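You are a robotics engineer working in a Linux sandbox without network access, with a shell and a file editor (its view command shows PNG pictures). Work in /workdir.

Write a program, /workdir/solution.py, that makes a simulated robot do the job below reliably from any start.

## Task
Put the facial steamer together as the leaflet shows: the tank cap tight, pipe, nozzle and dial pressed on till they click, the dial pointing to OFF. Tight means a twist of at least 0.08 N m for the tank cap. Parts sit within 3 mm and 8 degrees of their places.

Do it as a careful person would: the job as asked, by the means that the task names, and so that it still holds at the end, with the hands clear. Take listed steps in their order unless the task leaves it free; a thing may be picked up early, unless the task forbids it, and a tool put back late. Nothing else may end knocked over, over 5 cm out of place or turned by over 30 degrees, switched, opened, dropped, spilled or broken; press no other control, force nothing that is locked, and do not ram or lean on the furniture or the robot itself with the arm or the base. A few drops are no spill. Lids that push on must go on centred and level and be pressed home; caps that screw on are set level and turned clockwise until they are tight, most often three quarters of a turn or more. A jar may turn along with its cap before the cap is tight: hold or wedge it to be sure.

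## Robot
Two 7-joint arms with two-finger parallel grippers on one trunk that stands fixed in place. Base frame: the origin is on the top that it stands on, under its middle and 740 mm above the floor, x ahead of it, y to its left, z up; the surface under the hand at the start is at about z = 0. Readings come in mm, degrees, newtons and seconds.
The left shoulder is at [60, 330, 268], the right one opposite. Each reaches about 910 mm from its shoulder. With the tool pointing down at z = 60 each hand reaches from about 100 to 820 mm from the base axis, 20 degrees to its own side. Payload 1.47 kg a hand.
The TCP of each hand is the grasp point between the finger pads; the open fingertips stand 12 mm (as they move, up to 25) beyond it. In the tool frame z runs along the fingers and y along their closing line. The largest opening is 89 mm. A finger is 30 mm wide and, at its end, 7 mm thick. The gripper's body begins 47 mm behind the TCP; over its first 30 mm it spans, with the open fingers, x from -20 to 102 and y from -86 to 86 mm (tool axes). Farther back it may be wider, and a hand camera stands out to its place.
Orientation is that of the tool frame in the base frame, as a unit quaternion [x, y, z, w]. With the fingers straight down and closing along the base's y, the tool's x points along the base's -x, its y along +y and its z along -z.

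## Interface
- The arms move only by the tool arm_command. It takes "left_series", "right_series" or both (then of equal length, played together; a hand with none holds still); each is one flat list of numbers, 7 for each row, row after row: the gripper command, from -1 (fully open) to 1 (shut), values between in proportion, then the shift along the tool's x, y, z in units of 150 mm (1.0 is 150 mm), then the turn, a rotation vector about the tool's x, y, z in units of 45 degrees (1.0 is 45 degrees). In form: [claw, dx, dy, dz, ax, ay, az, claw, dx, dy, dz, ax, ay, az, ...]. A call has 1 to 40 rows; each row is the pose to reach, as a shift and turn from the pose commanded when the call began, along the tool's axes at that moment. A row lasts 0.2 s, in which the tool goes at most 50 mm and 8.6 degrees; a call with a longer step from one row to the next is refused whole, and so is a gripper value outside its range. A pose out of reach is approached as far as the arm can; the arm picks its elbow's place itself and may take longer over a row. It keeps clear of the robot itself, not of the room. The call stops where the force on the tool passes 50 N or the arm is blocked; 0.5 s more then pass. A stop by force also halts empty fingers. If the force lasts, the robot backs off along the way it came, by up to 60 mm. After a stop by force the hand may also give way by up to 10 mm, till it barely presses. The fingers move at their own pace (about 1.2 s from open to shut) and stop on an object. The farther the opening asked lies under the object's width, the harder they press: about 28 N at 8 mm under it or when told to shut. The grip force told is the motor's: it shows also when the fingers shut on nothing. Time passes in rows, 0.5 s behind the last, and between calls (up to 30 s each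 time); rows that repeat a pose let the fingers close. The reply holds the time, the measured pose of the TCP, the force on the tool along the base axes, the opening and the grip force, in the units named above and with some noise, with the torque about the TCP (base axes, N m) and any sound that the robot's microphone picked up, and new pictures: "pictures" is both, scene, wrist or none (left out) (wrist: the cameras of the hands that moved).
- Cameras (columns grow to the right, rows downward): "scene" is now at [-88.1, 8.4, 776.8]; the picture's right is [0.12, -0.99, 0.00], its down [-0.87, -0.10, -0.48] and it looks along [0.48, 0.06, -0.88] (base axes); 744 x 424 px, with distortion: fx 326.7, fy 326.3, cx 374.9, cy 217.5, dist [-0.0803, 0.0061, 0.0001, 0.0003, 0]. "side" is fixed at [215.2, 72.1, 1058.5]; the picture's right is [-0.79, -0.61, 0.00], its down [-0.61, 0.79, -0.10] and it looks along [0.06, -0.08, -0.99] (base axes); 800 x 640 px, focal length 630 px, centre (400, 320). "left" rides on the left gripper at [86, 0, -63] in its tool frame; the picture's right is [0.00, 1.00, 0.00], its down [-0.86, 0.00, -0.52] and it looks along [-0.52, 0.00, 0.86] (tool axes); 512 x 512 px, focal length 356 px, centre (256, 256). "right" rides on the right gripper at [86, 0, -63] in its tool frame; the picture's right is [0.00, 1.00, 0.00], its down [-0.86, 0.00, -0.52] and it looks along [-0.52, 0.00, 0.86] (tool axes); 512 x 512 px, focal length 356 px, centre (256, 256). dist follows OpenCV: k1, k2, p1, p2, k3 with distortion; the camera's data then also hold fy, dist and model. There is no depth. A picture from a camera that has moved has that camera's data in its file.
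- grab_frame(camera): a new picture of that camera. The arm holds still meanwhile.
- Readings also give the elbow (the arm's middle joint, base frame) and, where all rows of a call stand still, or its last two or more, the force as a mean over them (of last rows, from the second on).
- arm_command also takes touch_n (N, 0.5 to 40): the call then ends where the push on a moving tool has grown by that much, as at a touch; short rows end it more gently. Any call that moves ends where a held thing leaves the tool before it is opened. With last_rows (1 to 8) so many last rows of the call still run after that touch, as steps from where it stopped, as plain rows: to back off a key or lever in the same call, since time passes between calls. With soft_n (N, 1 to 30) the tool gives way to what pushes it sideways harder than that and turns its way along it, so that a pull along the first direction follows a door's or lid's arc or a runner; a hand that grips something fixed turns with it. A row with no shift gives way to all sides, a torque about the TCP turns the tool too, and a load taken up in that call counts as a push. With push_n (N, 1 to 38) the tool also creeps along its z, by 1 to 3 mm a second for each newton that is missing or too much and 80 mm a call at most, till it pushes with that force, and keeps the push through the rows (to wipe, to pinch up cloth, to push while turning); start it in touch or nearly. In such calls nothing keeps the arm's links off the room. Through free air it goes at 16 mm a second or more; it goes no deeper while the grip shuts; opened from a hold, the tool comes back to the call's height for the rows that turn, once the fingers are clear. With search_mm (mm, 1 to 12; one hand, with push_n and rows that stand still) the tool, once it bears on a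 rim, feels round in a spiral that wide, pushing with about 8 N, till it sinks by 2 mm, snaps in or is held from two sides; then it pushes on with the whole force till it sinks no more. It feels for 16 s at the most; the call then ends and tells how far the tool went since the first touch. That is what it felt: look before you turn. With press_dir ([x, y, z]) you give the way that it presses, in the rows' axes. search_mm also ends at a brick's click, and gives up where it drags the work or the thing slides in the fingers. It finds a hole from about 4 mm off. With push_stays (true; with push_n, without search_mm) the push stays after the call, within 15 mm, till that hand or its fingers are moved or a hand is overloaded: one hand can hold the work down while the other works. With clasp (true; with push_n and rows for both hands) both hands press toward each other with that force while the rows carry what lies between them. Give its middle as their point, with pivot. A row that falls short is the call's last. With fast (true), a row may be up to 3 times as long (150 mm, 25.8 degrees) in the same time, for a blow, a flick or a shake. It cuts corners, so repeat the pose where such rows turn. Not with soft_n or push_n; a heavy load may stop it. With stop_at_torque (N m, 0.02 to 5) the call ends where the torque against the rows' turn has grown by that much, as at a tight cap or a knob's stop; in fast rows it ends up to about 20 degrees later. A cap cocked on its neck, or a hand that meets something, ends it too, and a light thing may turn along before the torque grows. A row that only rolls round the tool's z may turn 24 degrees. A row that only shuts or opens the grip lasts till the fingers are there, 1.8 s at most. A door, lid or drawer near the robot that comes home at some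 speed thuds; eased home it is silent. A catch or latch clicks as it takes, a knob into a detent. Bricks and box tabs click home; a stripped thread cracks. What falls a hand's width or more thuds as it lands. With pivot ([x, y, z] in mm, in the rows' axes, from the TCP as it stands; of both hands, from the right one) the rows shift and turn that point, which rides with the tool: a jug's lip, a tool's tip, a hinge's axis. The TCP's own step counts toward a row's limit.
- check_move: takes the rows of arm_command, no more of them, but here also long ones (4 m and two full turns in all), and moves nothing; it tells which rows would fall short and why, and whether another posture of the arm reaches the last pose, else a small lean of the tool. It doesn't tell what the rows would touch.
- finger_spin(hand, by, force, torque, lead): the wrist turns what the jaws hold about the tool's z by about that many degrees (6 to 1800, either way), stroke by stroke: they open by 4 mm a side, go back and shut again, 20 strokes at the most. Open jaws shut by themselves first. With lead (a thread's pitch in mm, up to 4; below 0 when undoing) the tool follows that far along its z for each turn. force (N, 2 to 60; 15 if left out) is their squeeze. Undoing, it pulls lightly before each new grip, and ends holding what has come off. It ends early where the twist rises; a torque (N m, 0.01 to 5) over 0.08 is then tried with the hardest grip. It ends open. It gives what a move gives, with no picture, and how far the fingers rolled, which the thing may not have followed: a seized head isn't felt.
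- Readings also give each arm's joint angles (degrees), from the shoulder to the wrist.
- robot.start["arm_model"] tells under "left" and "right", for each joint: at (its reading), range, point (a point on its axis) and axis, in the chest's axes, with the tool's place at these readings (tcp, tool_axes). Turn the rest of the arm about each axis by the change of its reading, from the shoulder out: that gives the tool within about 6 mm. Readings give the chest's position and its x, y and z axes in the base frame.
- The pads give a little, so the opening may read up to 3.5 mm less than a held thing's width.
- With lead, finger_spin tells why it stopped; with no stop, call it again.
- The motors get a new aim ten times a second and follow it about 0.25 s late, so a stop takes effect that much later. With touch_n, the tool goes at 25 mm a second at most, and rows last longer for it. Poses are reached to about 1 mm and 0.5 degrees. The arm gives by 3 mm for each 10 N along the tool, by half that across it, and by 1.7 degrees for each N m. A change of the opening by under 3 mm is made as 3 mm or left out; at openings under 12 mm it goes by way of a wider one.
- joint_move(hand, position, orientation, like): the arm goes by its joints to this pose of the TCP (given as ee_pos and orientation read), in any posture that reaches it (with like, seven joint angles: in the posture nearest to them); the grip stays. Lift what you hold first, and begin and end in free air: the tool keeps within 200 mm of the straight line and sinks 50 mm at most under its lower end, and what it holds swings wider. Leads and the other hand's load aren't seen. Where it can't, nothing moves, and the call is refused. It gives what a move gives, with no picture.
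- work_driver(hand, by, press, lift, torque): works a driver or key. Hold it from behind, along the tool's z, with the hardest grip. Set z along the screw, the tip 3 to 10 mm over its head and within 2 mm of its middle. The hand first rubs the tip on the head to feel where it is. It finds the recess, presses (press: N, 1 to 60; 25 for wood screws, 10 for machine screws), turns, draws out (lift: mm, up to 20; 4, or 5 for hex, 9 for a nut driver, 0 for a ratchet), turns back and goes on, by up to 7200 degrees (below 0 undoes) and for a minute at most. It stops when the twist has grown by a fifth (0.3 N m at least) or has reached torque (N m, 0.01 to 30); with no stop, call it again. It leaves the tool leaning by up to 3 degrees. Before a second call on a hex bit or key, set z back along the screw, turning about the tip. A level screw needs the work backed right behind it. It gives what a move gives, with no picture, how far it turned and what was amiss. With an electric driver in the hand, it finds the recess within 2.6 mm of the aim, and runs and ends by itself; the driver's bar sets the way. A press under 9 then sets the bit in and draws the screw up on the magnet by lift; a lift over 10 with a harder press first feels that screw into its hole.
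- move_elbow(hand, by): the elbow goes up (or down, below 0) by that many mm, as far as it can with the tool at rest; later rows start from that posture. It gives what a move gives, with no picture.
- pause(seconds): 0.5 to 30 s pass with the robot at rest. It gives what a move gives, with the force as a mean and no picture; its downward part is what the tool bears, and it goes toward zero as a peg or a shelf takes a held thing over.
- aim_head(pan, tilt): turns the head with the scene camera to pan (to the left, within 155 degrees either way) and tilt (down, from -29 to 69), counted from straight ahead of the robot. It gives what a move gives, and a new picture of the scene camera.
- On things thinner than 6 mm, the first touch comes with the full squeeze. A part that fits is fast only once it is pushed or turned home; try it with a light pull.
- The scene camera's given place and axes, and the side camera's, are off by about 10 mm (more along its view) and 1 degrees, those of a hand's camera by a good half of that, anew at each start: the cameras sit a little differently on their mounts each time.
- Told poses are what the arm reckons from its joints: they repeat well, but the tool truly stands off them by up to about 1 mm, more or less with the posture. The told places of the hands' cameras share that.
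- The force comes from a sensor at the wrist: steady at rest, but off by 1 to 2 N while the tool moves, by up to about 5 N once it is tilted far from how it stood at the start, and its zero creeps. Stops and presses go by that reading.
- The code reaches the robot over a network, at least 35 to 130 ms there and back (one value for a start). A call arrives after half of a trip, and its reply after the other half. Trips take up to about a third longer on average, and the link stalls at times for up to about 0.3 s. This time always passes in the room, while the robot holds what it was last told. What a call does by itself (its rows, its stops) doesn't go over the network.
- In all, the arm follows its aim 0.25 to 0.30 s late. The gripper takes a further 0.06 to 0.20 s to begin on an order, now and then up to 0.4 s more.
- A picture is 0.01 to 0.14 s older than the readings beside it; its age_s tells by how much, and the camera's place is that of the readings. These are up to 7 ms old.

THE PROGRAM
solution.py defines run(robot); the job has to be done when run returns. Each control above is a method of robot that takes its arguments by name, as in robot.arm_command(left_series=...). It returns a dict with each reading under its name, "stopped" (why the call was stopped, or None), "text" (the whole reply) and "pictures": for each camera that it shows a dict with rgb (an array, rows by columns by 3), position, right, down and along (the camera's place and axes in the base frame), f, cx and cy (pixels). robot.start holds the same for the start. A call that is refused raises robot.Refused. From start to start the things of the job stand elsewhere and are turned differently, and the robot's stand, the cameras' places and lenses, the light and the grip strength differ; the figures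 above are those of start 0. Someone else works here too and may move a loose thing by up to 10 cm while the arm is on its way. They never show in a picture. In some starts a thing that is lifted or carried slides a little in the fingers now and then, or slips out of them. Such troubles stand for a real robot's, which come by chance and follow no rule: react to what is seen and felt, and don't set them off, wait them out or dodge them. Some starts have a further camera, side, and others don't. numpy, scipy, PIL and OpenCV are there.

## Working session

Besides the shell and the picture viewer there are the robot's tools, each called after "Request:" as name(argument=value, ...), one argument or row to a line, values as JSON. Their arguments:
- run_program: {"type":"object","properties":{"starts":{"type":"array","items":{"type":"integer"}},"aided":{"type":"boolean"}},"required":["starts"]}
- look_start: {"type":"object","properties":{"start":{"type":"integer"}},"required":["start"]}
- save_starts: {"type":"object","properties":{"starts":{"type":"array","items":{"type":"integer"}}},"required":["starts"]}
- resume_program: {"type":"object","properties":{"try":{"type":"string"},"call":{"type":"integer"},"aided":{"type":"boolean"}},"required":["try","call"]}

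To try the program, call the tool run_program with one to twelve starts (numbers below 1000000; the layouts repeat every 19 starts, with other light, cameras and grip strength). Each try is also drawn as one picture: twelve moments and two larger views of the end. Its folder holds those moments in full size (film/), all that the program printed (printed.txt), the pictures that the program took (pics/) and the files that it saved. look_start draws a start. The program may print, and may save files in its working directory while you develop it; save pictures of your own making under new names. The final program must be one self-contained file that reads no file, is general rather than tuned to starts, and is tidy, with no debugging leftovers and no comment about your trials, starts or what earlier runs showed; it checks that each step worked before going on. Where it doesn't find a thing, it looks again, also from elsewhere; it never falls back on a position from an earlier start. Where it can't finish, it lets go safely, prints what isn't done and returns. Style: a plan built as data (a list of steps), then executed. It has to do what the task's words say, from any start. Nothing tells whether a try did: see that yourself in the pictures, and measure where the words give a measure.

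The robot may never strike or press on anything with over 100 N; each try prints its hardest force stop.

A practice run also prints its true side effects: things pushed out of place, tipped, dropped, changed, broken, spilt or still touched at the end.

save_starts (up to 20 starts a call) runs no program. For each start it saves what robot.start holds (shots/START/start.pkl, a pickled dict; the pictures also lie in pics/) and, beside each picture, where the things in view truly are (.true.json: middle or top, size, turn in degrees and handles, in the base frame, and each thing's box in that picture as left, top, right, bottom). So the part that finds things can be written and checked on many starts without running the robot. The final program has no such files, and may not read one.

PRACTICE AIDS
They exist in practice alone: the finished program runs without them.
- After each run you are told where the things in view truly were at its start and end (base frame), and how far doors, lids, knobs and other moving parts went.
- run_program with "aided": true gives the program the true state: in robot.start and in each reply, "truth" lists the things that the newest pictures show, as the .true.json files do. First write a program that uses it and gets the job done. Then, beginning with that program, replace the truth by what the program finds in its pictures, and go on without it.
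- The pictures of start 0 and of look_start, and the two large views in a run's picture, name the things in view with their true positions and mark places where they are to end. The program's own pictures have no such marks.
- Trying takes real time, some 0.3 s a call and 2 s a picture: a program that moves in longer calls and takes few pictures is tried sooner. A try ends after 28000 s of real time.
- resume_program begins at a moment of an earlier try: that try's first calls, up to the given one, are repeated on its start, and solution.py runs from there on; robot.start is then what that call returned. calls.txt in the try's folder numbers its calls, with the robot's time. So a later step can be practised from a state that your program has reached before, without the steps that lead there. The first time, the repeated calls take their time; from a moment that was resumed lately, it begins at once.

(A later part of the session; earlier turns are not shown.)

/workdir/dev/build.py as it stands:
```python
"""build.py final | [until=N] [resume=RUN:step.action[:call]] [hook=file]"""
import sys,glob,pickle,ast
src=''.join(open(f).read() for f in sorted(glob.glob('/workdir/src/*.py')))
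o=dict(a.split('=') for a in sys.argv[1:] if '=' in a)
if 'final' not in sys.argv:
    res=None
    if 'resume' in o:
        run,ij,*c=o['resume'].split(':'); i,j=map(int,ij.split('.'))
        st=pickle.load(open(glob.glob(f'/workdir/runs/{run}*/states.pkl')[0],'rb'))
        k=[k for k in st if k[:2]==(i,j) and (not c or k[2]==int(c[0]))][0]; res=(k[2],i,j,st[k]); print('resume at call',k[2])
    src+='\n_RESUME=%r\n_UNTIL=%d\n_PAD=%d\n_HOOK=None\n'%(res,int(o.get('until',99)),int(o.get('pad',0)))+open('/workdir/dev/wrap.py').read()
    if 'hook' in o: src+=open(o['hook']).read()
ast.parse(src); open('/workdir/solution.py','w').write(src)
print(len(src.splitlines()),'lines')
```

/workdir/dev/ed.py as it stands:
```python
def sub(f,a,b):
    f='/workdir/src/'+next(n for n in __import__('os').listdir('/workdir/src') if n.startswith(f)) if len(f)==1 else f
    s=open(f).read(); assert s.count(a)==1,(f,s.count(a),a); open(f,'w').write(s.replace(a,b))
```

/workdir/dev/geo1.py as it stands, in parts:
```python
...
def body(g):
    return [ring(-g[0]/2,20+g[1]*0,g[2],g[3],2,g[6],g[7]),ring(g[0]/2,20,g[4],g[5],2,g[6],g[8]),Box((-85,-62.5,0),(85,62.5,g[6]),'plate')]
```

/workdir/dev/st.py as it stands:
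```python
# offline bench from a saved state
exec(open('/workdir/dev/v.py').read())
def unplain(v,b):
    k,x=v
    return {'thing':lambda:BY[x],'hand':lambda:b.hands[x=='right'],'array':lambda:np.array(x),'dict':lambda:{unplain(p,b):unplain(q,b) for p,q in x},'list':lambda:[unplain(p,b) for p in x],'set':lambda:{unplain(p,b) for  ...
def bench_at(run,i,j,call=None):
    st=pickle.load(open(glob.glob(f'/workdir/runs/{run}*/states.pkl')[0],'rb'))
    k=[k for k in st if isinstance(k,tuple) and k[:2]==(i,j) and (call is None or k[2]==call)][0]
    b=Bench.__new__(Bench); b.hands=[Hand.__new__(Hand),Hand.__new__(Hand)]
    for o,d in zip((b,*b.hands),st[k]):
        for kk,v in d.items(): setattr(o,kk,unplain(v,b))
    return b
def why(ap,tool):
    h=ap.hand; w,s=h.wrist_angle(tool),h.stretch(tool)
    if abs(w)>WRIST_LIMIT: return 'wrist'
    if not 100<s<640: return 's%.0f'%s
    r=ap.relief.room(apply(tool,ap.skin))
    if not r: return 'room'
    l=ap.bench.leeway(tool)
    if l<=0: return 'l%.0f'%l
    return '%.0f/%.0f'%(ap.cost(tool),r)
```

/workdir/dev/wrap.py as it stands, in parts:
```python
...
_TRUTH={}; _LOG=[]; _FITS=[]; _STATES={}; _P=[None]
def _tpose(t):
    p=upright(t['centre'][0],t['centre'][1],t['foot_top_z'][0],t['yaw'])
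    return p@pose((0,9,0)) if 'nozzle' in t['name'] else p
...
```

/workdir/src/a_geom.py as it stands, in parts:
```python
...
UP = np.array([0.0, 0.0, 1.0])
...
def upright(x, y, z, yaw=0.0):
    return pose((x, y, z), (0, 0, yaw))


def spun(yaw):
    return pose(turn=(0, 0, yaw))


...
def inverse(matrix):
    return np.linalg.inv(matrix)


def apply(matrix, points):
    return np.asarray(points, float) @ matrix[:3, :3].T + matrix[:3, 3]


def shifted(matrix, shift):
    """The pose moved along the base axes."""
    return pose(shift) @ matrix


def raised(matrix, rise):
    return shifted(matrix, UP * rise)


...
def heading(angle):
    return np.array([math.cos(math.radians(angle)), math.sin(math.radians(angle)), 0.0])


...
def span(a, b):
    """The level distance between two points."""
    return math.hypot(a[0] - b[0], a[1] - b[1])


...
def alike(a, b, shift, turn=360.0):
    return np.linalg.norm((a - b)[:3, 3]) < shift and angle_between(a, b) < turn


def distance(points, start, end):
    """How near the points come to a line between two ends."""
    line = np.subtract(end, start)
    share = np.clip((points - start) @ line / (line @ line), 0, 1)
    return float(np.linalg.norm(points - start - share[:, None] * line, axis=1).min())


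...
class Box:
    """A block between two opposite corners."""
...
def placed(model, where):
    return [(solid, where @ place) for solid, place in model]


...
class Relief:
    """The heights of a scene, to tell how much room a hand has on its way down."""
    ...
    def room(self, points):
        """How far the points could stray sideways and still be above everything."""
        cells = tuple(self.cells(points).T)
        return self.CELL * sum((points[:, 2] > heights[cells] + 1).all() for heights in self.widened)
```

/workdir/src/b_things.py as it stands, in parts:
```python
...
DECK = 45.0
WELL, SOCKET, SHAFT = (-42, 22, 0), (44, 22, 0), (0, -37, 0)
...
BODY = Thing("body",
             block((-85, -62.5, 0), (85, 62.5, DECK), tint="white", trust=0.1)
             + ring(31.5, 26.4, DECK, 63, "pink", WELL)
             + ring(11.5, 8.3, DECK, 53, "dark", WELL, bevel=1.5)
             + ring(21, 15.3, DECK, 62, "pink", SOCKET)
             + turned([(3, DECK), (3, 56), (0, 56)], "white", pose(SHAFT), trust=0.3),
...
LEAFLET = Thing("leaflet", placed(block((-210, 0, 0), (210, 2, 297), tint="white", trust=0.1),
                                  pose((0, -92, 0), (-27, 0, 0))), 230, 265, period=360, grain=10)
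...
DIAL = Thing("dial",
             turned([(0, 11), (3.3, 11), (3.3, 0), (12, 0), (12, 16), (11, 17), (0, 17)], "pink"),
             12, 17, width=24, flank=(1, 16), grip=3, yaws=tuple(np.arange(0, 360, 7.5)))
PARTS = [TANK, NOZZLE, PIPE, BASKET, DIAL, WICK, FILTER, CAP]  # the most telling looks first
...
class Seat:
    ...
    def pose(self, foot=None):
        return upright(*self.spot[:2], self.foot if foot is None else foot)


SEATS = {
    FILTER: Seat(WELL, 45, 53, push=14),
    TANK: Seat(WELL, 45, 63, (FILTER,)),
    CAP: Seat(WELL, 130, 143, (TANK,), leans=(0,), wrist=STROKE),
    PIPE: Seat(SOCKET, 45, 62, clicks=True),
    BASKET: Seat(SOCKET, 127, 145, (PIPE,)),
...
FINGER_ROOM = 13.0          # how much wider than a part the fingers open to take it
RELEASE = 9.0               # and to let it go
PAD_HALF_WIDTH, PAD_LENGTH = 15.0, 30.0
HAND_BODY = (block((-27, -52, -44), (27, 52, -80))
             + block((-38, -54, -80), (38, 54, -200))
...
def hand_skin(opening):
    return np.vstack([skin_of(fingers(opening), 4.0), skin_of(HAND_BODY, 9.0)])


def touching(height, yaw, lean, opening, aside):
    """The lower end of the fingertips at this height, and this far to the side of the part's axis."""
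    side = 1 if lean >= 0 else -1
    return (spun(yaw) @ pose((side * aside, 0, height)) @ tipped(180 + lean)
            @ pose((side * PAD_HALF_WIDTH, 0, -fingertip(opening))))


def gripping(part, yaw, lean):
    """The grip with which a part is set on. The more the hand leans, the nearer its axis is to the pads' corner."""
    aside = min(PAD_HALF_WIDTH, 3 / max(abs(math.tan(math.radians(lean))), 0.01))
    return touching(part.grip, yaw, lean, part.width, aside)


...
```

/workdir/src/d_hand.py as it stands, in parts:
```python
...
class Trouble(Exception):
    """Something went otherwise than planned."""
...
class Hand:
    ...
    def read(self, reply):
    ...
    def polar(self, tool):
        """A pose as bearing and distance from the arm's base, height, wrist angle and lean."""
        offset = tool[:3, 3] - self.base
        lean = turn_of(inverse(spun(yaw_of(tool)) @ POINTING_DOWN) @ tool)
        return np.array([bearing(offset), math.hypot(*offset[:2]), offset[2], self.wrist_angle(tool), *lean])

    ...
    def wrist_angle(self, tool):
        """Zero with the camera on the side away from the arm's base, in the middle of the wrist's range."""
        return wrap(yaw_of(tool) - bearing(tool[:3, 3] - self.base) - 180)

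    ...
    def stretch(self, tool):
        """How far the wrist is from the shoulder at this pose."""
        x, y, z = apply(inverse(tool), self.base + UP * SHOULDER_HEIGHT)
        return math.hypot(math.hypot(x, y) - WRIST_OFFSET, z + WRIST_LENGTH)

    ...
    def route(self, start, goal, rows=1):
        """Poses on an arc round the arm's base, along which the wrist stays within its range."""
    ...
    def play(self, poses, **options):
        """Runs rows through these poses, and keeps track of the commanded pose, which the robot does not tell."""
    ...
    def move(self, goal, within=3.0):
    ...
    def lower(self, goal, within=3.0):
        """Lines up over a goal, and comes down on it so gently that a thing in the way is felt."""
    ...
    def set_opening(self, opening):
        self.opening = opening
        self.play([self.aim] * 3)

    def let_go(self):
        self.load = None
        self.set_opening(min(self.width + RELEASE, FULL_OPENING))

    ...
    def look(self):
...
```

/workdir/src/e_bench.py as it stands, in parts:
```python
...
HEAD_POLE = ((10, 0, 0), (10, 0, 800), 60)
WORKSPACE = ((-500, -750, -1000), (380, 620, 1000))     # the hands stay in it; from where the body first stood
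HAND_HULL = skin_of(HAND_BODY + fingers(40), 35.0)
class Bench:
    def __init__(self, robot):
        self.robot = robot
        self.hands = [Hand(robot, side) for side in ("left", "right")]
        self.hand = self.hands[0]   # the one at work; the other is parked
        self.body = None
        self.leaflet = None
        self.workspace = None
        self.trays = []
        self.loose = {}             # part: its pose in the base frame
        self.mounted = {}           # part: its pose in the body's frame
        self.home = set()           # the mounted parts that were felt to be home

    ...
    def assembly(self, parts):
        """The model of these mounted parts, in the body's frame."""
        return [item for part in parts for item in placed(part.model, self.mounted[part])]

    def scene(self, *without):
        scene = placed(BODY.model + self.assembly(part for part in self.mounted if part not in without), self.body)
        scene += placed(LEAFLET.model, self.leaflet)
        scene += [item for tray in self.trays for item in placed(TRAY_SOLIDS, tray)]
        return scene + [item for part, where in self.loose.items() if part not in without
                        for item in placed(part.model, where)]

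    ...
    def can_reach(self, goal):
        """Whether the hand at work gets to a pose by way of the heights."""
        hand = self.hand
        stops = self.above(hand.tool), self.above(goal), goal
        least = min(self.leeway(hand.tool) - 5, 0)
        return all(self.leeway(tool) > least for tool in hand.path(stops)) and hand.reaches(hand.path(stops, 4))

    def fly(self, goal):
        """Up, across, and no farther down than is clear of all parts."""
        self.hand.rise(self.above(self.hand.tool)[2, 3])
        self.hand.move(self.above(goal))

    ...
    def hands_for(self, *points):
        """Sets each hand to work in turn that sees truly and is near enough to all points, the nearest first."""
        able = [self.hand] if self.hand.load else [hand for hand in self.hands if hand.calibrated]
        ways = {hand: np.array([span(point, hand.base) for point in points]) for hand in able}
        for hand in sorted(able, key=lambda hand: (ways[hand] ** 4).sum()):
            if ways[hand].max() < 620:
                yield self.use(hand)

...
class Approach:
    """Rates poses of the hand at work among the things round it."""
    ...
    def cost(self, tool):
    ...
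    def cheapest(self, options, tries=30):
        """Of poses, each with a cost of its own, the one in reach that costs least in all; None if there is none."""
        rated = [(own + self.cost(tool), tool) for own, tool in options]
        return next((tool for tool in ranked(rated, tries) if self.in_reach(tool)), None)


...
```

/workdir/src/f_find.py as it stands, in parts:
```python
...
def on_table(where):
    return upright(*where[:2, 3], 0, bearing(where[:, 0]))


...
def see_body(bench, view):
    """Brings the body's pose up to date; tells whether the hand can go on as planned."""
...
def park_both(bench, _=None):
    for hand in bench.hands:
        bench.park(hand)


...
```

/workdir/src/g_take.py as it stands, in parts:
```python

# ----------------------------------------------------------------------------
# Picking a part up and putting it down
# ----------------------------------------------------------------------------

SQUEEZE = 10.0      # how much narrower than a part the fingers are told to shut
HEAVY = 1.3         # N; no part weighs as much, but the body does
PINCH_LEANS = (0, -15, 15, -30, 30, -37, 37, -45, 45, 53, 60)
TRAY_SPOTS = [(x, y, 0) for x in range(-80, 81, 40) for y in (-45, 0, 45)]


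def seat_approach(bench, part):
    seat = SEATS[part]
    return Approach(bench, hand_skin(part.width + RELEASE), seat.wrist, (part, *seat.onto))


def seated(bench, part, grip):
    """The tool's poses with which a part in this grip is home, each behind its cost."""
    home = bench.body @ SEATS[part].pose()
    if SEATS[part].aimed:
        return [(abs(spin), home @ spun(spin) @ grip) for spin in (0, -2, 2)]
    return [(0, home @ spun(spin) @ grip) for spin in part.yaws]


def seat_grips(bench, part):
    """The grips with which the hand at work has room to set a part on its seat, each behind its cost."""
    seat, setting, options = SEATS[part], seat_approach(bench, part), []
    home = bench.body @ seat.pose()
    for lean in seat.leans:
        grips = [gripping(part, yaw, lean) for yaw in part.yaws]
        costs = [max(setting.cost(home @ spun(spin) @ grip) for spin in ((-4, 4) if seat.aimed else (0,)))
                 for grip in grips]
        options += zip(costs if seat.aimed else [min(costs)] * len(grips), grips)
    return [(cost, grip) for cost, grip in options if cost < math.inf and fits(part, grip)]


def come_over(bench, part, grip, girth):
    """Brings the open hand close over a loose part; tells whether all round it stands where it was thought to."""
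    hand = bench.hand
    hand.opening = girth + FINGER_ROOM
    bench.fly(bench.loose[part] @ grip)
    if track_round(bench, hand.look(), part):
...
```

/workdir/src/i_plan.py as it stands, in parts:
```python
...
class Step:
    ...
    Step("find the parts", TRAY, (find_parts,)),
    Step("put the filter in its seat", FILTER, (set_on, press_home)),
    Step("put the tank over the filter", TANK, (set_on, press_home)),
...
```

```bash
cd /workdir && for f in runs/028*; do echo $f; grep "OUT\|Error\|File" $f/printed.txt | cut -c5-200; done; cat runs/028*/printed.txt | grep -o "(row [0-9]*: [^;]*" | sed 's/(row [0-9]*: //' | sort | uniq -c
```

```text
runs/028_start1
(0, 0, 0, 0) l n6 ------ best 20 r493 w74 l54 s406 | both 3 None
(0, 0, 0, 0) r n19 +++----- best 17 r184 w-68 l54 s151 | both 11 #0 27 seat r189 w100 l-22 s128 take r378 w44 l-22 s377
(-50, 0, 0, 0) l n11 -------- best 18 r489 w-108 l-38 s389 | both 4 None
(-50, 0, 0, 0) r n39 -------- best 14 r173 w93 l-22 s128 | both 24 #4 29 seat r173 w92 l-15 s118 take r378 w52 l-15 s346
(50, 0, 0, 0) l n11 -------- best 16 r506 w-127 l-22 s382 | both 6 #5 52 seat r506 w-135 l-22 s372 take r378 w151 l-22 s230
(50, 0, 0, 0) r n16 ++++-+++ best 15 r215 w105 l-22 s142 | both 11 #0 25 seat r215 w105 l-22 s142 take r378 w37 l-22 s384
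(0, -60, 0, 0) l n0  best [] | both 0 None
(0, -60, 0, 0) r n10 -------- best 19 r136 w100 l-46 s142 | both 5 None
(0, 60, 0, 0) l n8 -------- best 21 r439 w-84 l-54 s432 | both 0 None
(0, 60, 0, 0) r n10 +++--+-+ best 20 r237 w-58 l54 s144 | both 0 None
(-40, -40, 0, 10) l n0  best [] | both 0 None
(-40, -40, 0, 10) r n22 ---+---- best 17 r131 w86 l-38 s146 | both 13 #5 36 seat r132 w-95 l46 s172 take r385 w-151 l46 s492
(0, 0, 0, 15) l n5 ----- best 18 r502 w67 l46 s386 | both 3 None
(0, 0, 0, 15) r n20 +---+--- best 16 r178 w-73 l46 s144 | both 11 #3 34 seat r180 w109 l-15 s105 take r378 w37 l-15 s358
(0, 0, 0, -15) l n14 -------- best 20 r484 w74 l54 s397 | both 6 #5 51 seat r485 w-137 l-15 s367 take r378 w158 l-15 s246
(0, 0, 0, -15) r n26 ++---+-- best 18 r193 w-69 l54 s157 | both 19 #0 29 seat r197 w107 l-22 s124 take r377 w67 l-22 s348
runs/028_start10
(0, 0, 0, 0) r n0  best [] | both 0 None
(-50, 0, 0, 0) r n0  best [] | both 0 None
(50, 0, 0, 0) r n7 +++++++ best 21 r185 w-69 l46 s135 | both 4 #0 39 seat r185 w-69 l46 s135 take r343 w-155 l46 s454
(0, -60, 0, 0) r n0  best [] | both 0 None
(0, 60, 0, 0) r n15 ++---+++ best 15 r189 w105 l-22 s120 | both 11 #0 25 seat r189 w105 l-22 s120 take r335 w41 l-22 s338
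(-40, -40, 0, 10) r n0  best [] | both 0 None
(0, 0, 0, 15) r n4 ---- best 25 r137 w-69 l54 s141 | both 2 None
(0, 0, 0, -15) r n8 ++--+--+ best 18 r154 w93 l-30 s127 | both 6 #0 29 seat r154 w93 l-30 s127 take r337 w33 l-30 s378
runs/028_start11
(0, 0, 0, 0) r n0  best [] | both 0 None
(-50, 0, 0, 0) r n0  best [] | both 0 None
(50, 0, 0, 0) r n2 ++ best 44 r171 w-62 l46 s112 | both 1 #0 62 seat r171 w-62 l46 s112 take r343 w-162 l46 s461
(0, -60, 0, 0) r n0  best [] | both 0 None
(0, 60, 0, 0) r n12 -+-----+ best 17 r169 w-67 l54 s143 | both 7 #2 36 seat r172 w-73 l46 s142 take r342 w-147 l46 s445
(-40, -40, 0, 10) r n0  best [] | both 0 None
(0, 0, 0, 15) r n0  best [] | both 0 None
(0, 0, 0, -15) r n1 - best 22 r136 w105 l-38 s113 | both 1 None
runs/028_start15
(0, 0, 0, 0) l n14 ++++-+++ best 17 r285 w-124 l-15 s183 | both 12 #0 28 seat r285 w-124 l-15 s183 take r247 w131 l-15 s135
(0, 0, 0, 0) r n13 +++-+--+ best 16 r433 w88 l-22 s373 | both 4 None
(-50, 0, 0, 0) l n8 -+----++ best 19 r264 w-130 l-22 s144 | both 7 #3 34 seat r260 w51 l46 s128 take r245 w-65 l46 s167
(-50, 0, 0, 0) r n7 +-+--++ best 17 r420 w82 l-22 s371 | both 1 None
(50, 0, 0, 0) l n29 ++++++++ best 15 r313 w-140 l-22 s176 | both 23 #0 27 seat r313 w-132 l-15 s202 take r247 w131 l-15 s135
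(50, 0, 0, 0) r n19 ++++++++ best 14 r451 w102 l-22 s368 | both 5 None
(0, -60, 0, 0) l n9 ++---+-+ best 20 r329 w31 l54 s134 | both 5 #0 36 seat r332 w31 l46 s139 take r247 w-80 l46 s212
(0, -60, 0, 0) r n5 ----+ best 21 r381 w74 l-54 s411 | both 0 None
(0, 60, 0, 0) l n17 ++++++-- best 16 r235 w-131 l-15 s128 | both 0 None
(0, 60, 0, 0) r n17 ++++-++- best 16 r490 w101 l-15 s408 | both 0 None
(-40, -40, 0, 10) l n0  best [] | both 0 None
(-40, -40, 0, 10) r n0  best [] | both 0 None
(0, 0, 0, 15) l n9 ++++-++- best 17 r296 w-101 l-15 s219 | both 7 #0 28 seat r295 w-109 l-15 s210 take r247 w131 l-15 s135
(0, 0, 0, 15) r n9 ++---++- best 18 r423 w119 l-15 s323 | both 4 None
(0, 0, 0, -15) l n18 +++++++- best 14 r277 w-148 l-22 s132 | both 14 #0 26 seat r277 w-148 l-22 s132 take r248 w124 l-22 s135
(0, 0, 0, -15) r n17 ++++++++ best 14 r443 w80 l-22 s395 | both 6 None
runs/028_start4
(0, 0, 0, 0) l n23 ++++++++ best 16 r292 w-158 l-22 s138 | both 13 #0 27 seat r292 w-158 l-22 s138 take r248 w124 l-22 s135
(0, 0, 0, 0) r n25 ++++++++ best 13 r447 w70 l-22 s416 | both 4 None
(-50, 0, 0, 0) l n16 +++++++- best 16 r268 w-149 l-22 s123 | both 12 #0 27 seat r268 w-149 l-22 s123 take r248 w124 l-22 s135
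(-50, 0, 0, 0) r n16 ++++++++ best 14 r431 w71 l-22 s398 | both 4 None
(50, 0, 0, 0) l n34 +++++-++ best 16 r323 w-157 l-22 s168 | both 18 #0 29 seat r322 w-150 l-15 s197 take r247 w139 l-15 s128
(50, 0, 0, 0) r n28 ++++++++ best 13 r468 w75 l-22 s427 | both 4 None
(0, -60, 0, 0) l n25 ++++++++ best 15 r336 w13 l46 s128 | both 21 #0 28 seat r343 w-160 l-22 s188 take r248 w116 l-22 s147
(0, -60, 0, 0) r n15 ++++++++ best 13 r392 w73 l-22 s357 | both 2 None
(0, 60, 0, 0) l n10 +++-++-+ best 17 r244 w-150 l-15 s121 | both 0 None
(0, 60, 0, 0) r n18 +-+----- best 16 r503 w90 l-15 s434 | both 0 None
(-40, -40, 0, 10) l n18 +++-+--- best 18 r307 w37 l46 s128 | both 13 #0 31 seat r314 w-144 l-22 s172 take r248 w116 l-22 s147
(-40, -40, 0, 10) r n10 ++++---+ best 17 r389 w76 l-22 s349 | both 0 None
(0, 0, 0, 15) l n17 +++++-++ best 16 r299 w-141 l-22 s162 | both 15 #0 28 seat r299 w-141 l-22 s162 take r248 w124 l-22 s135
(0, 0, 0, 15) r n15 ++++++++ best 15 r437 w92 l-22 s369 | both 2 None
(0, 0, 0, -15) l n17 +++++++- best 17 r287 w-159 l-15 s157 | both 5 #0 29 seat r287 w-159 l-15 s157 take r247 w139 l-15 s128
(0, 0, 0, -15) r n19 ++++++++ best 13 r457 w62 l-22 s436 | both 3 None
runs/028_start9
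(0, 0, 0, 0) r n11 ---++--- best 18 r162 w-66 l54 s138 | both 6 #2 39 seat r165 w-72 l46 s137 take r386 w-159 l46 s500
(-50, 0, 0, 0) r n16 -------- best 18 r138 w-81 l46 s146 | both 8 None
(50, 0, 0, 0) r n0  best [] | both 0 None
(0, -60, 0, 0) r n0  best [] | both 0 None
(0, 60, 0, 0) r n17 +++--++- best 17 r216 w115 l-22 s126 | both 12 #0 29 seat r216 w115 l-22 s126 take r378 w37 l-22 s384
(-40, -40, 0, 10) r n0  best [] | both 0 None
(0, 0, 0, 15) r n4 ---- best 28 r158 w-63 l54 s129 | both 0 None
(0, 0, 0, -15) r n13 +--++--- best 18 r169 w-68 l54 s147 | both 6 #2 37 seat r172 w-75 l46 s146 take r384 w-144 l46 s481
      1 joint 4 at its end (1 is at the shoulder)
      2 the arm would meet the other arm
     40 the arm would meet the robot's body
```

```bash
cd /workdir && cat > dev/t12.py <<'E'
exec(open('/workdir/dev/st.py').read())
b=bench_at(sys.argv[1],9,0)
h=b.hand=b.hands[1]
ap=seat_approach(b,DIAL); home=b.body@SEATS[DIAL].pose()
def why2(tool):
    pts=apply(tool,HAND_HULL)
    return '%s s%.0f p%.0f b%.0f'%(ap.relief.room(apply(tool,ap.skin)),h.stretch(tool),distance(pts,*HEAD_POLE[:2]),distance(pts,h.base,h.base+UP*268))
L=(-22,-38,-46,-54,-62,38,46,54,62)
print('yaw  wrist '+''.join('%22d'%l for l in L))
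for yaw in np.arange(30,121,7.5):
    print('%4d %5.0f '%(yaw,h.wrist_angle(home@gripping(DIAL,yaw,0)))+''.join('%22s'%why2(home@gripping(DIAL,yaw+180*(l>0),l)) for l in L))
E
python dev/t12.py 025_start11; grep -h "check" runs/028_start1/printed.txt runs/028_start9/printed.txt| cut -c1-200 | head -30
```

```text
yaw  wrist                    -22                   -38                   -46                   -54                   -62                    38                    46                    54                    62
  30    96       0.0 s96 p134 b65      0.0 s134 p65 b65      0.0 s159 p36 b65      0.0 s185 p12 b67       0.0 s212 p7 b69      0.0 s134 p65 b65      0.0 s159 p36 b65      0.0 s185 p12 b67       0.0 s212 p7 b69
  37   104       0.0 s85 p130 b62      0.0 s119 p68 b62      0.0 s143 p47 b62      2.0 s168 p38 b62      6.0 s195 p38 b62      0.0 s119 p68 b62      0.0 s143 p47 b62      2.0 s168 p38 b62      6.0 s195 p38 b62
  45   111       0.0 s74 p134 b57      2.0 s104 p86 b56      4.0 s126 p76 b57      8.0 s151 p75 b56     10.0 s178 p75 b56      0.0 s104 p86 b56      4.0 s126 p76 b57      8.0 s151 p75 b56     10.0 s178 p75 b56
  52   119       0.0 s63 p143 b54      6.0 s87 p111 b49    10.0 s109 p109 b49    12.0 s134 p109 b49    12.0 s161 p109 b49      0.0 s87 p111 b49    10.0 s109 p109 b49    12.0 s134 p109 b49    12.0 s161 p109 b49
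  60   126       4.0 s52 p157 b54     12.0 s71 p140 b43     12.0 s92 p141 b40    12.0 s116 p140 b40    10.0 s144 p138 b40      0.0 s71 p140 b43     12.0 s92 p141 b40    12.0 s116 p140 b40    10.0 s144 p138 b40
  67   134       8.0 s42 p174 b42     12.0 s55 p169 b41     12.0 s75 p166 b34     12.0 s99 p165 b30    12.0 s127 p165 b29      0.0 s55 p169 b41     12.0 s75 p166 b34     12.0 s99 p165 b30    12.0 s127 p165 b29
  75   141       8.0 s34 p194 b30     12.0 s41 p190 b30     12.0 s58 p189 b30     12.0 s83 p189 b27    12.0 s112 p189 b22      0.0 s41 p190 b30      8.0 s58 p189 b30     12.0 s83 p189 b27    12.0 s112 p189 b22
  82   149       8.0 s28 p211 b15      8.0 s31 p210 b17     10.0 s44 p206 b15     12.0 s68 p204 b16     12.0 s97 p202 b16      0.0 s31 p210 b17      8.0 s44 p206 b15     12.0 s68 p204 b16     12.0 s97 p202 b16
  90   156        8.0 s27 p220 b4       8.0 s31 p215 b0      10.0 s34 p214 b2      12.0 s55 p213 b2      12.0 s85 p212 b1       4.0 s31 p215 b0       6.0 s34 p214 b2      12.0 s55 p213 b2      12.0 s85 p212 b1
  97   164       6.0 s29 p224 b13      8.0 s39 p223 b11     10.0 s31 p223 b10     10.0 s46 p223 b10     12.0 s76 p223 b11      8.0 s39 p223 b11      8.0 s31 p223 b10     10.0 s46 p223 b10     12.0 s76 p223 b11
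 105   171        2.0 s32 p229 b4       6.0 s52 p229 b6       8.0 s33 p229 b4      12.0 s40 p229 b4      12.0 s70 p229 b5       6.0 s52 p229 b8       8.0 s33 p229 b4      12.0 s40 p229 b2      12.0 s70 p229 b2
 112   179        0.0 s34 p230 b3       6.0 s61 p232 b7       8.0 s35 p233 b4       8.0 s38 p234 b4      12.0 s67 p235 b3       6.0 s61 p232 b8       8.0 s35 p233 b3       8.0 s38 p234 b3      12.0 s67 p235 b3
 120  -174        0.0 s33 p232 b1       0.0 s56 p236 b9       4.0 s34 p238 b2       8.0 s39 p240 b1       8.0 s68 p243 b1       0.0 s56 p236 b9       4.0 s34 p238 b4       8.0 s39 p240 b4       8.0 s68 p243 b4
   check ok text: every row is in reach
   check can_reach>reaches right hand would fall short: row 7 (row 7: the arm would meet the robot's body; short by 19.0 mm and 0.0 degrees; another posture 
   check can_reach>reaches right hand would fall short: row 6, 7 (row 6: the arm would meet the robot's body; short by 81.0 mm and 0.0 degrees; another postu
   check can_reach>reaches right hand would fall short: row 6, 7 (row 6: the arm would meet the robot's body; short by 19.0 mm and 0.0 degrees; another postu
   check can_reach>reaches right hand would fall short: row 5, 6, 7 (row 5: the arm would meet the robot's body; short by 20.0 mm and 4.0 degrees; no clear p
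   check can_reach>reaches right hand would fall short: row 11 (row 11: the arm would meet the robot's body; short by 88.0 mm and 0.0 degrees; another postur
   check can_reach>reaches right hand would fall short: row 11 (row 11: the arm would meet the robot's body; short by 88.0 mm and 0.0 degrees; another postur
   check can_reach>reaches right hand would fall short: row 6, 7 (row 6: the arm would meet the robot's body; short by 81.0 mm and 0.0 degrees; another postu
   check can_reach>reaches right hand would fall short: row 6, 7 (row 6: the arm would meet the robot's body; short by 19.0 mm and 0.0 degrees; another postu
   check can_reach>reaches right hand would fall short: row 5, 6, 7 (row 5: the arm would meet the robot's body; short by 18.0 mm and 3.0 degrees; no clear p
   check can_reach>reaches right hand would fall short: row 7, 8 (row 7: the arm would meet the robot's body; short by 12.0 mm and 0.0 degrees; no clear post
   check can_reach>reaches right hand would fall short: row 8 (row 8: the arm would meet the robot's body; short by 78.0 mm and 0.0 degrees; another posture 
   check can_reach>reaches right hand would fall short: row 8 (row 8: the arm would meet the robot's body; short by 88.0 mm and 0.0 degrees; another posture 
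   check can_reach>reaches right hand would fall short: row 7 (row 7: the arm would meet the robot's body; short by 81.0 mm and 0.0 degrees; another posture 
   check can_reach>reaches right hand would fall short: row 7 (row 7: the arm would meet the robot's body; short by 76.0 mm and 0.0 degrees; another posture 
   check ok text: every row is in reach
   check can_reach>reaches right hand would fall short: row 7 (row 7: the arm would meet the robot's body; short by 81.0 mm and 0.0 degrees; another posture 
   check can_reach>reaches right hand would fall short: row 7 (row 7: the arm would meet the robot's body; short by 76.0 mm and 0.0 degrees; another posture 
   check can_reach>reaches right hand would fall short: row 7 (row 7: the arm would meet the robot's body; short by 12.0 mm and 0.0 degrees; another posture 
   check can_reach>reaches right hand would fall short: row 8 (row 8: the arm would meet the robot's body; short by 87.0 mm and 0.0 degrees; another posture 
   check can_reach>reaches right hand would fall short: row 8 (row 8: the arm would meet the robot's body; short by 22.0 mm and 0.0 degrees; another posture 
   check can_reach>reaches right hand would fall short: row 7 (row 7: the arm would meet the robot's body; short by 12.0 mm and 0.0 degrees; another posture 
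   check can_reach>reaches right hand would fall short: row 8 (row 8: the arm would meet the robot's body; short by 22.0 mm and 0.0 degrees; another posture 
   check can_reach>reaches right hand would fall short: row 7, 8 (row 7: the arm would meet the robot's body; short by 81.0 mm and 0.0 degrees; no clear post
   check can_reach>reaches right hand would fall short: row 8 (row 8: the arm would meet the robot's body; short by 87.0 mm and 0.0 degrees; another posture 
   check can_reach>reaches right hand would fall short: row 7, 8 (row 7: the arm would meet the robot's body; short by 88.0 mm and 0.0 degrees; no clear post
   check can_reach>reaches right hand would fall short: row 6 (row 6: the arm would meet the robot's body; short by 45.0 mm and 0.0 degrees; another posture 
   check can_reach>reaches right hand would fall short: row 7 (row 7: the arm would meet the robot's body; short by 46.0 mm and 0.0 degrees; another posture 
   check can_reach>reaches right hand would fall short: row 6 (row 6: the arm would meet the robot's body; short by 19.0 mm and 0.0 degrees; another posture 
```

View /workdir/runs/025_start11/film.png

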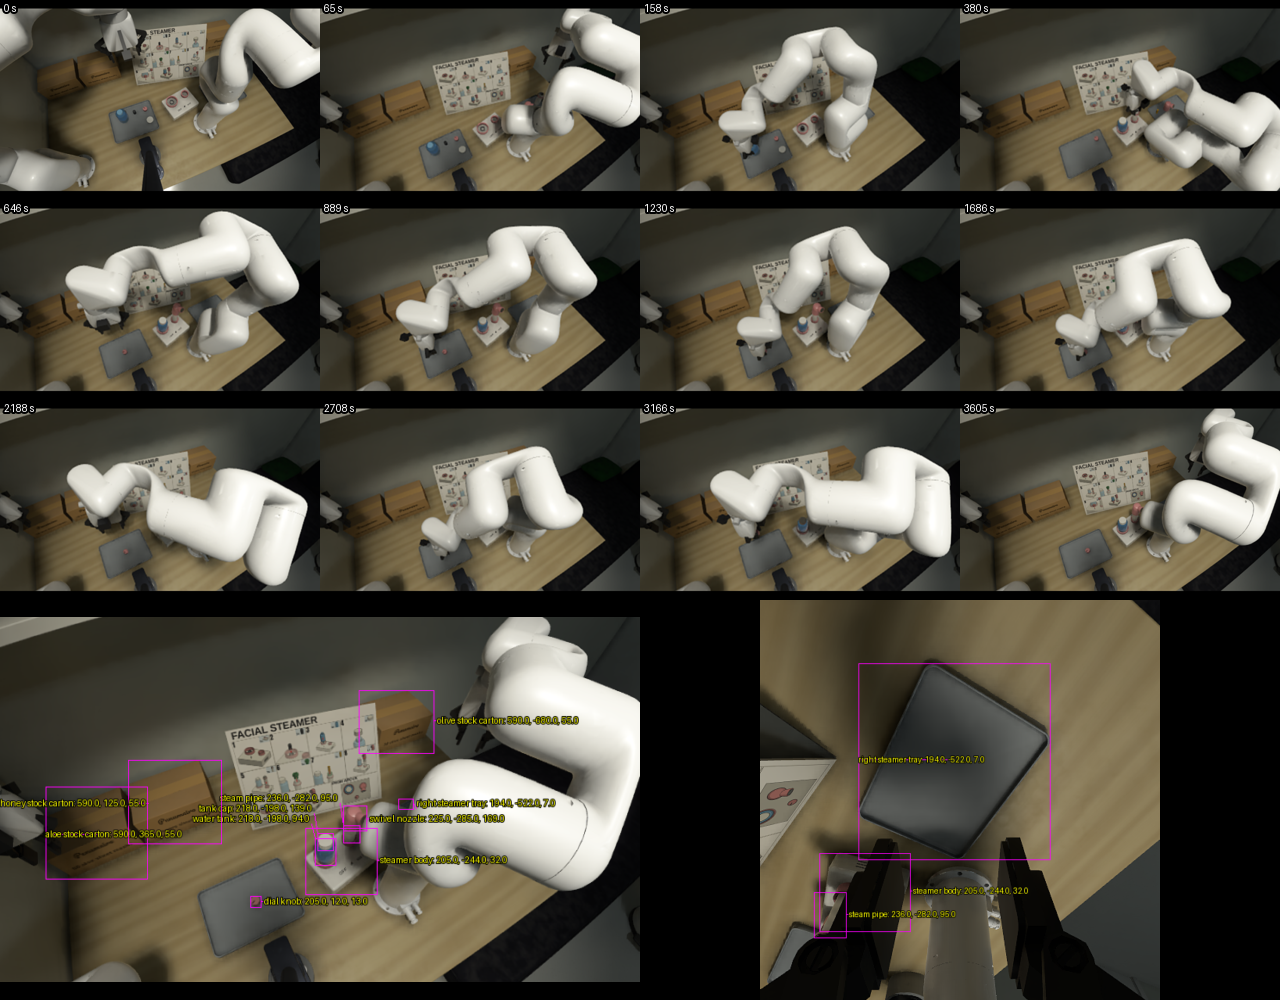

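```bash
cd /workdir && cat > dev/h_reach.py <<'E'

def _quick(p):
    b=Bench(p); b.body=_tpose(_TRUTH[BODY]); b.workspace=Box(*b.body[:3,3]+WORKSPACE)
    t=_TRUTH[LEAFLET]; b.leaflet=upright(*t['centre'][:2],0,t['yaw']); park_both(b)
    b.trays=[upright(*t['centre'][:2],0,t['yaw']) for t in p.start['truth'] if 'tray' in t['name']]
    for h in b.hands: h.calibrated=span(b.body[:,3],h.base)<510
    return b
def _d(h,g,where):
    q=h.polar(where@g); return 'r%.0f w%.0f l%.0f s%.0f'%(q[1],q[3],q[5],h.stretch(where@g))
def _HOOK(p):
    b=_quick(p); out=[]; h=b.hand=b.hands[1]
    b.mounted={q:SEATS[q].pose() for q in PARTS if q is not DIAL}
    for name,(x,y,a) in {11:(204,-244,-78),10:(214,-241,-90),9:(207,-193,-73),1:(180,-160,-90),12:(193,-178,-83),13:(193,-203,-88),18:(205,-201,-81)}.items():
      for d,turn in ((None,0),(0,-24),(30,-24),(60,-24),(90,-24)):
        b.body=shifted(upright(x,y,0,a+turn),heading(d or 0)*42*(d is not None)); home=b.body@SEATS[DIAL].pose()
        sg=sorted(seat_grips(b,DIAL),key=lambda x:x[0])
        ok=[b.can_reach(home@g) for c,g in sg[:10]]
        first=next(((c,g) for (c,g),o in zip(sg,ok) if o),None)
        P=apply(b.body,(0,-127,0))
        out.append('%s %s P%.0f n%d %s %s'%(name,d,span(P,h.base),len(sg),''.join('+' if o else '-' for o in ok),first and '%.0f '%first[0]+_d(h,first[1],home)))
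    for o in out: print('OUT',o)
E
python dev/build.py hook=dev/h_reach.py pad=1
```

```text
2108 lines
```

Request:
run_program(
  starts=[11],
  aided=true,
)

```text
start 11: the program ran to its end; ended at 50 s after 238 calls; force stops 0; side effects: none; picture: runs/029_start11/film.png
truly, at the start (base frame, mm): steamer body middle [204.0, -244.0, 32.0], turned -78.0 degrees; charcoal filter middle [245.0, 7.0, 19.0], turned -90.0 degrees; water tank middle [235.0, 72.0, 53.0], turned -90.0 degrees; aroma basket middle [163.0, -437.0, 18.0], turned -89.0 degrees; aroma wick middle [233.0, -441.0, 23.0], turned -89.0 degrees; tank cap middle [175.0, -58.0, 13.0], turned -90.0 degrees; steam pipe middle [231.0, -596.0, 54.0], turned -89.0 degrees; swivel nozzle middle [221.0, -514.0, 41.0], turned -69.0 degrees; dial knob middle [245.0, -53.0, 13.0], turned -150.0 degrees; right steamer tray middle [194.0, -522.0, 7.0], turned -89.0 degrees; left steamer tray middle [205.0, 27.0, 7.0], turned -90.0 degrees; steamer leaflet middle [470.0, -279.0, 133.0], turned -101.0 degrees; honey stock carton middle [590.0, 125.0, 55.0], turned -91.0 degrees
truly, at the end (base frame, mm): steamer body middle [204.0, -244.0, 32.0], turned -78.0 degrees; charcoal filter middle [245.0, 7.0, 19.0], turned -90.0 degrees; water tank middle [235.0, 72.0, 53.0], turned -90.0 degrees; aroma basket middle [163.0, -437.0, 18.0], turned -89.0 degrees; aroma wick middle [233.0, -441.0, 23.0], turned -89.0 degrees; tank cap middle [175.0, -58.0, 13.0], turned -90.0 degrees; steam pipe middle [231.0, -596.0, 54.0], turned -89.0 degrees; swivel nozzle middle [221.0, -514.0, 41.0], turned -69.0 degrees; dial knob middle [245.0, -53.0, 13.0], turned -150.0 degrees;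 right steamer tray middle [194.0, -522.0, 7.0], turned -89.0 degrees; aloe stock carton middle [590.0, 365.0, 55.0], turned -88.0 degrees; honey stock carton middle [590.0, 125.0, 55.0], turned -91.0 degrees; olive stock carton middle [590.0, -680.0, 55.0], turned -92.0 degrees
                                                                                                                                                                                                                                                                                                                                                                                                                                                                                                                                                                                                                                                                                                                                                                                                                                                                                                                                                                                                                                                                                                                                                                                                                                                                                                                                                                                                                                                                                                                                                                                                                                                                                                                                                                                                                                                                                                                                                                                                                                                                                                                                                                                                        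                                                                                                                                                                                                                                                                                                                                                                               
TROUBLES []
```

```bash
cd /workdir && for f in runs/029*; do echo $f; grep "OUT\|Error\|File" $f/printed.txt | cut -c5-200; done
```

```text
runs/029_start11
11 None P63 n0  None
11 0 P128 n5 +++++ 18 r175 w104 l-30 s119
11 30 P145 n9 ++--+++++ 17 r183 w106 l-30 s122
11 60 P154 n15 ++++-+--+- 16 r183 w99 l-22 s124
11 90 P156 n17 ++------++ 15 r173 w93 l-22 s127
10 None P93 n0  None
10 0 P162 n14 ++++++++++ 15 r192 w99 l-30 s142
10 30 P178 n19 ++++++++++ 14 r200 w94 l-30 s160
10 60 P187 n23 ++++++++++ 13 r199 w88 l-22 s156
10 90 P187 n25 +++-++-+-+ 14 r189 w90 l-22 s145
9 None P103 n11 ----+----- 21 r164 w-73 l54 s159
9 0 P165 n13 ++++++--++ 16 r206 w106 l-30 s138
9 30 P183 n16 +++++-++++ 14 r218 w102 l-22 s150
9 60 P193 n20 +++++++--+ 15 r220 w111 l-15 s137
9 90 P196 n20 +++-+-++-- 16 r213 w106 l-15 s138
1 None P170 n19 -++------+ 17 r188 w108 l-22 s115
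1 0 P226 n19 +++++++++- 15 r225 w92 l-15 s164
1 30 P246 n8 +++-++-+ 21 r240 w88 l-15 s182
1 60 P259 n0  None
1 90 P264 n0  None
12 None P137 n14 --+----+-+ 18 r173 w-76 l46 s149
12 0 P197 n21 +++++++-+- 14 r214 w98 l-22 s153
12 30 P216 n19 ++++++++-+ 14 r227 w93 l-22 s171
12 60 P228 n14 ++++++-+-+ 16 r232 w95 l-15 s166
12 90 P231 n6 ++--+- 19 r220 w-62 l54 s149
13 None P123 n12 +---+----- 17 r155 w-77 l46 s144
13 0 P184 n20 ++++++++++ 13 r199 w97 l-22 s141
13 30 P202 n17 +++++++-+- 14 r211 w92 l-22 s159
13 60 P214 n23 ++++++++++ 16 r214 w79 l-22 s183
13 90 P217 n20 +++---++++ 16 r208 w88 l-15 s153
18 None P111 n11 ---+------ 19 r160 w-74 l54 s160
18 0 P174 n16 ++++++++++ 14 r204 w107 l-22 s130
18 30 P192 n18 +++++++-++ 14 r215 w102 l-22 s147
18 60 P203 n21 ++++++-+++ 15 r217 w103 l-15 s144
18 90 P205 n22 +++-+++--- 16 r211 w98 l-15 s144
```

```bash
cd /workdir && python - <<'E'
exec(open('dev/ed.py').read())
sub('e','''        self.leaflet = None
''','''        self.stood = None           # the body's pose before a hand moved it
        self.leaflet = None
''')
sub('e','''        scene = placed(BODY.model + self.assembly(part for part in self.mounted if part not in without), self.body)
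        scene += placed(LEAFLET.model, self.leaflet)
''','''        steamer = BODY.model + self.assembly(part for part in self.mounted if part not in without)
        scene = placed(LEAFLET.model, self.leaflet) + ([] if BODY in without else placed(steamer, self.body))
''')
s=open('src/g_take.py').read()
s='''

# ----------------------------------------------------------------------------
# Making room at the body
# ----------------------------------------------------------------------------

BEFORE_DIAL = (0, -127, 0)      # where the wrist is when the dial goes on
CRAMPED = 180.0                 # the least way from there to an arm's base
SLIDE, SWIVEL = 42.0, 24.0      # so little that the body is still in its place
RIM_WIDTH = 63.0


def roomier(bench):
    """A free pose of the body, with the dial's side farther from the nearest arm; None if none is needed or free."""
    stood = on_table(bench.body) if bench.stood is None else bench.stood
    base = min((hand.base for hand in bench.hands), key=lambda base: span(base, stood[:, 3]))
    if span(base, apply(stood, BEFORE_DIAL)) > CRAMPED:
        return None
    side, relief = np.sign(stood[1, 3] - base[1]), Relief(bench.scene(BODY))
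    goals = [shifted(stood @ spun(-side * SWIVEL), SLIDE * heading(side * angle)) for angle in (20, 50, -10)]
    return next((goal for goal in goals if relief.room(apply(raised(goal, 2), BODY.skin)) > 4), None)


def make_room(bench, _):
    """Slides the body by the rim of its well if it stands too near an arm for the dial to be set on."""
    goal = roomier(bench)
    if goal is None:
        return
    hand = next(bench.hands_for(bench.body[:3, 3]))
    approach = Approach(bench, hand_skin(RIM_WIDTH + FINGER_ROOM))
    grips = [pose(WELL) @ touching(DECK + 4, yaw, 0, RIM_WIDTH, PAD_HALF_WIDTH) for yaw in range(0, 360, 15)]
    tool = approach.cheapest([(approach.cost(goal @ grip), bench.body @ grip) for grip in grips])
    if tool is None:
        return
    grip, hand.opening = inverse(bench.body) @ tool, RIM_WIDTH + FINGER_ROOM
    bench.fly(tool)
    if not see_body(bench, hand.look()):
        raise Trouble("the body has been moved")
    hand.lower(on_table(bench.body) @ grip)
    bench.stood = on_table(bench.body) if bench.stood is None else bench.stood
    hand.set_opening(RIM_WIDTH - SQUEEZE)
    if abs(hand.width - RIM_WIDTH) < 4:
        hand.play(hand.route(hand.aim, goal @ grip), touch_n=15)
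    bench.body = on_table(hand.tool @ inverse(grip))
    hand.let_go()
    hand.move(raised(hand.tool, 90))
    see_body(bench, hand.look())
    if not alike(bench.body, goal, 6, 4):
        raise Trouble("the body did not follow the hand")
'''+s
s=s.replace('''SQUEEZE = 10.0      # how much narrower than a part the fingers are told to shut
''','')
open('src/g_take.py','w').write(s)
sub('b','''RELEASE = 9.0               # and to let it go
''','''RELEASE = 9.0               # and to let it go
SQUEEZE = 10.0              # how much narrower than a part they are told to shut
''')
sub('i','''    Step("put the filter in''','''    Step("make room before the dial", BODY, (make_room,)),
    Step("put the filter in''')
E
python dev/build.py pad=1
```

```text
2138 lines
```

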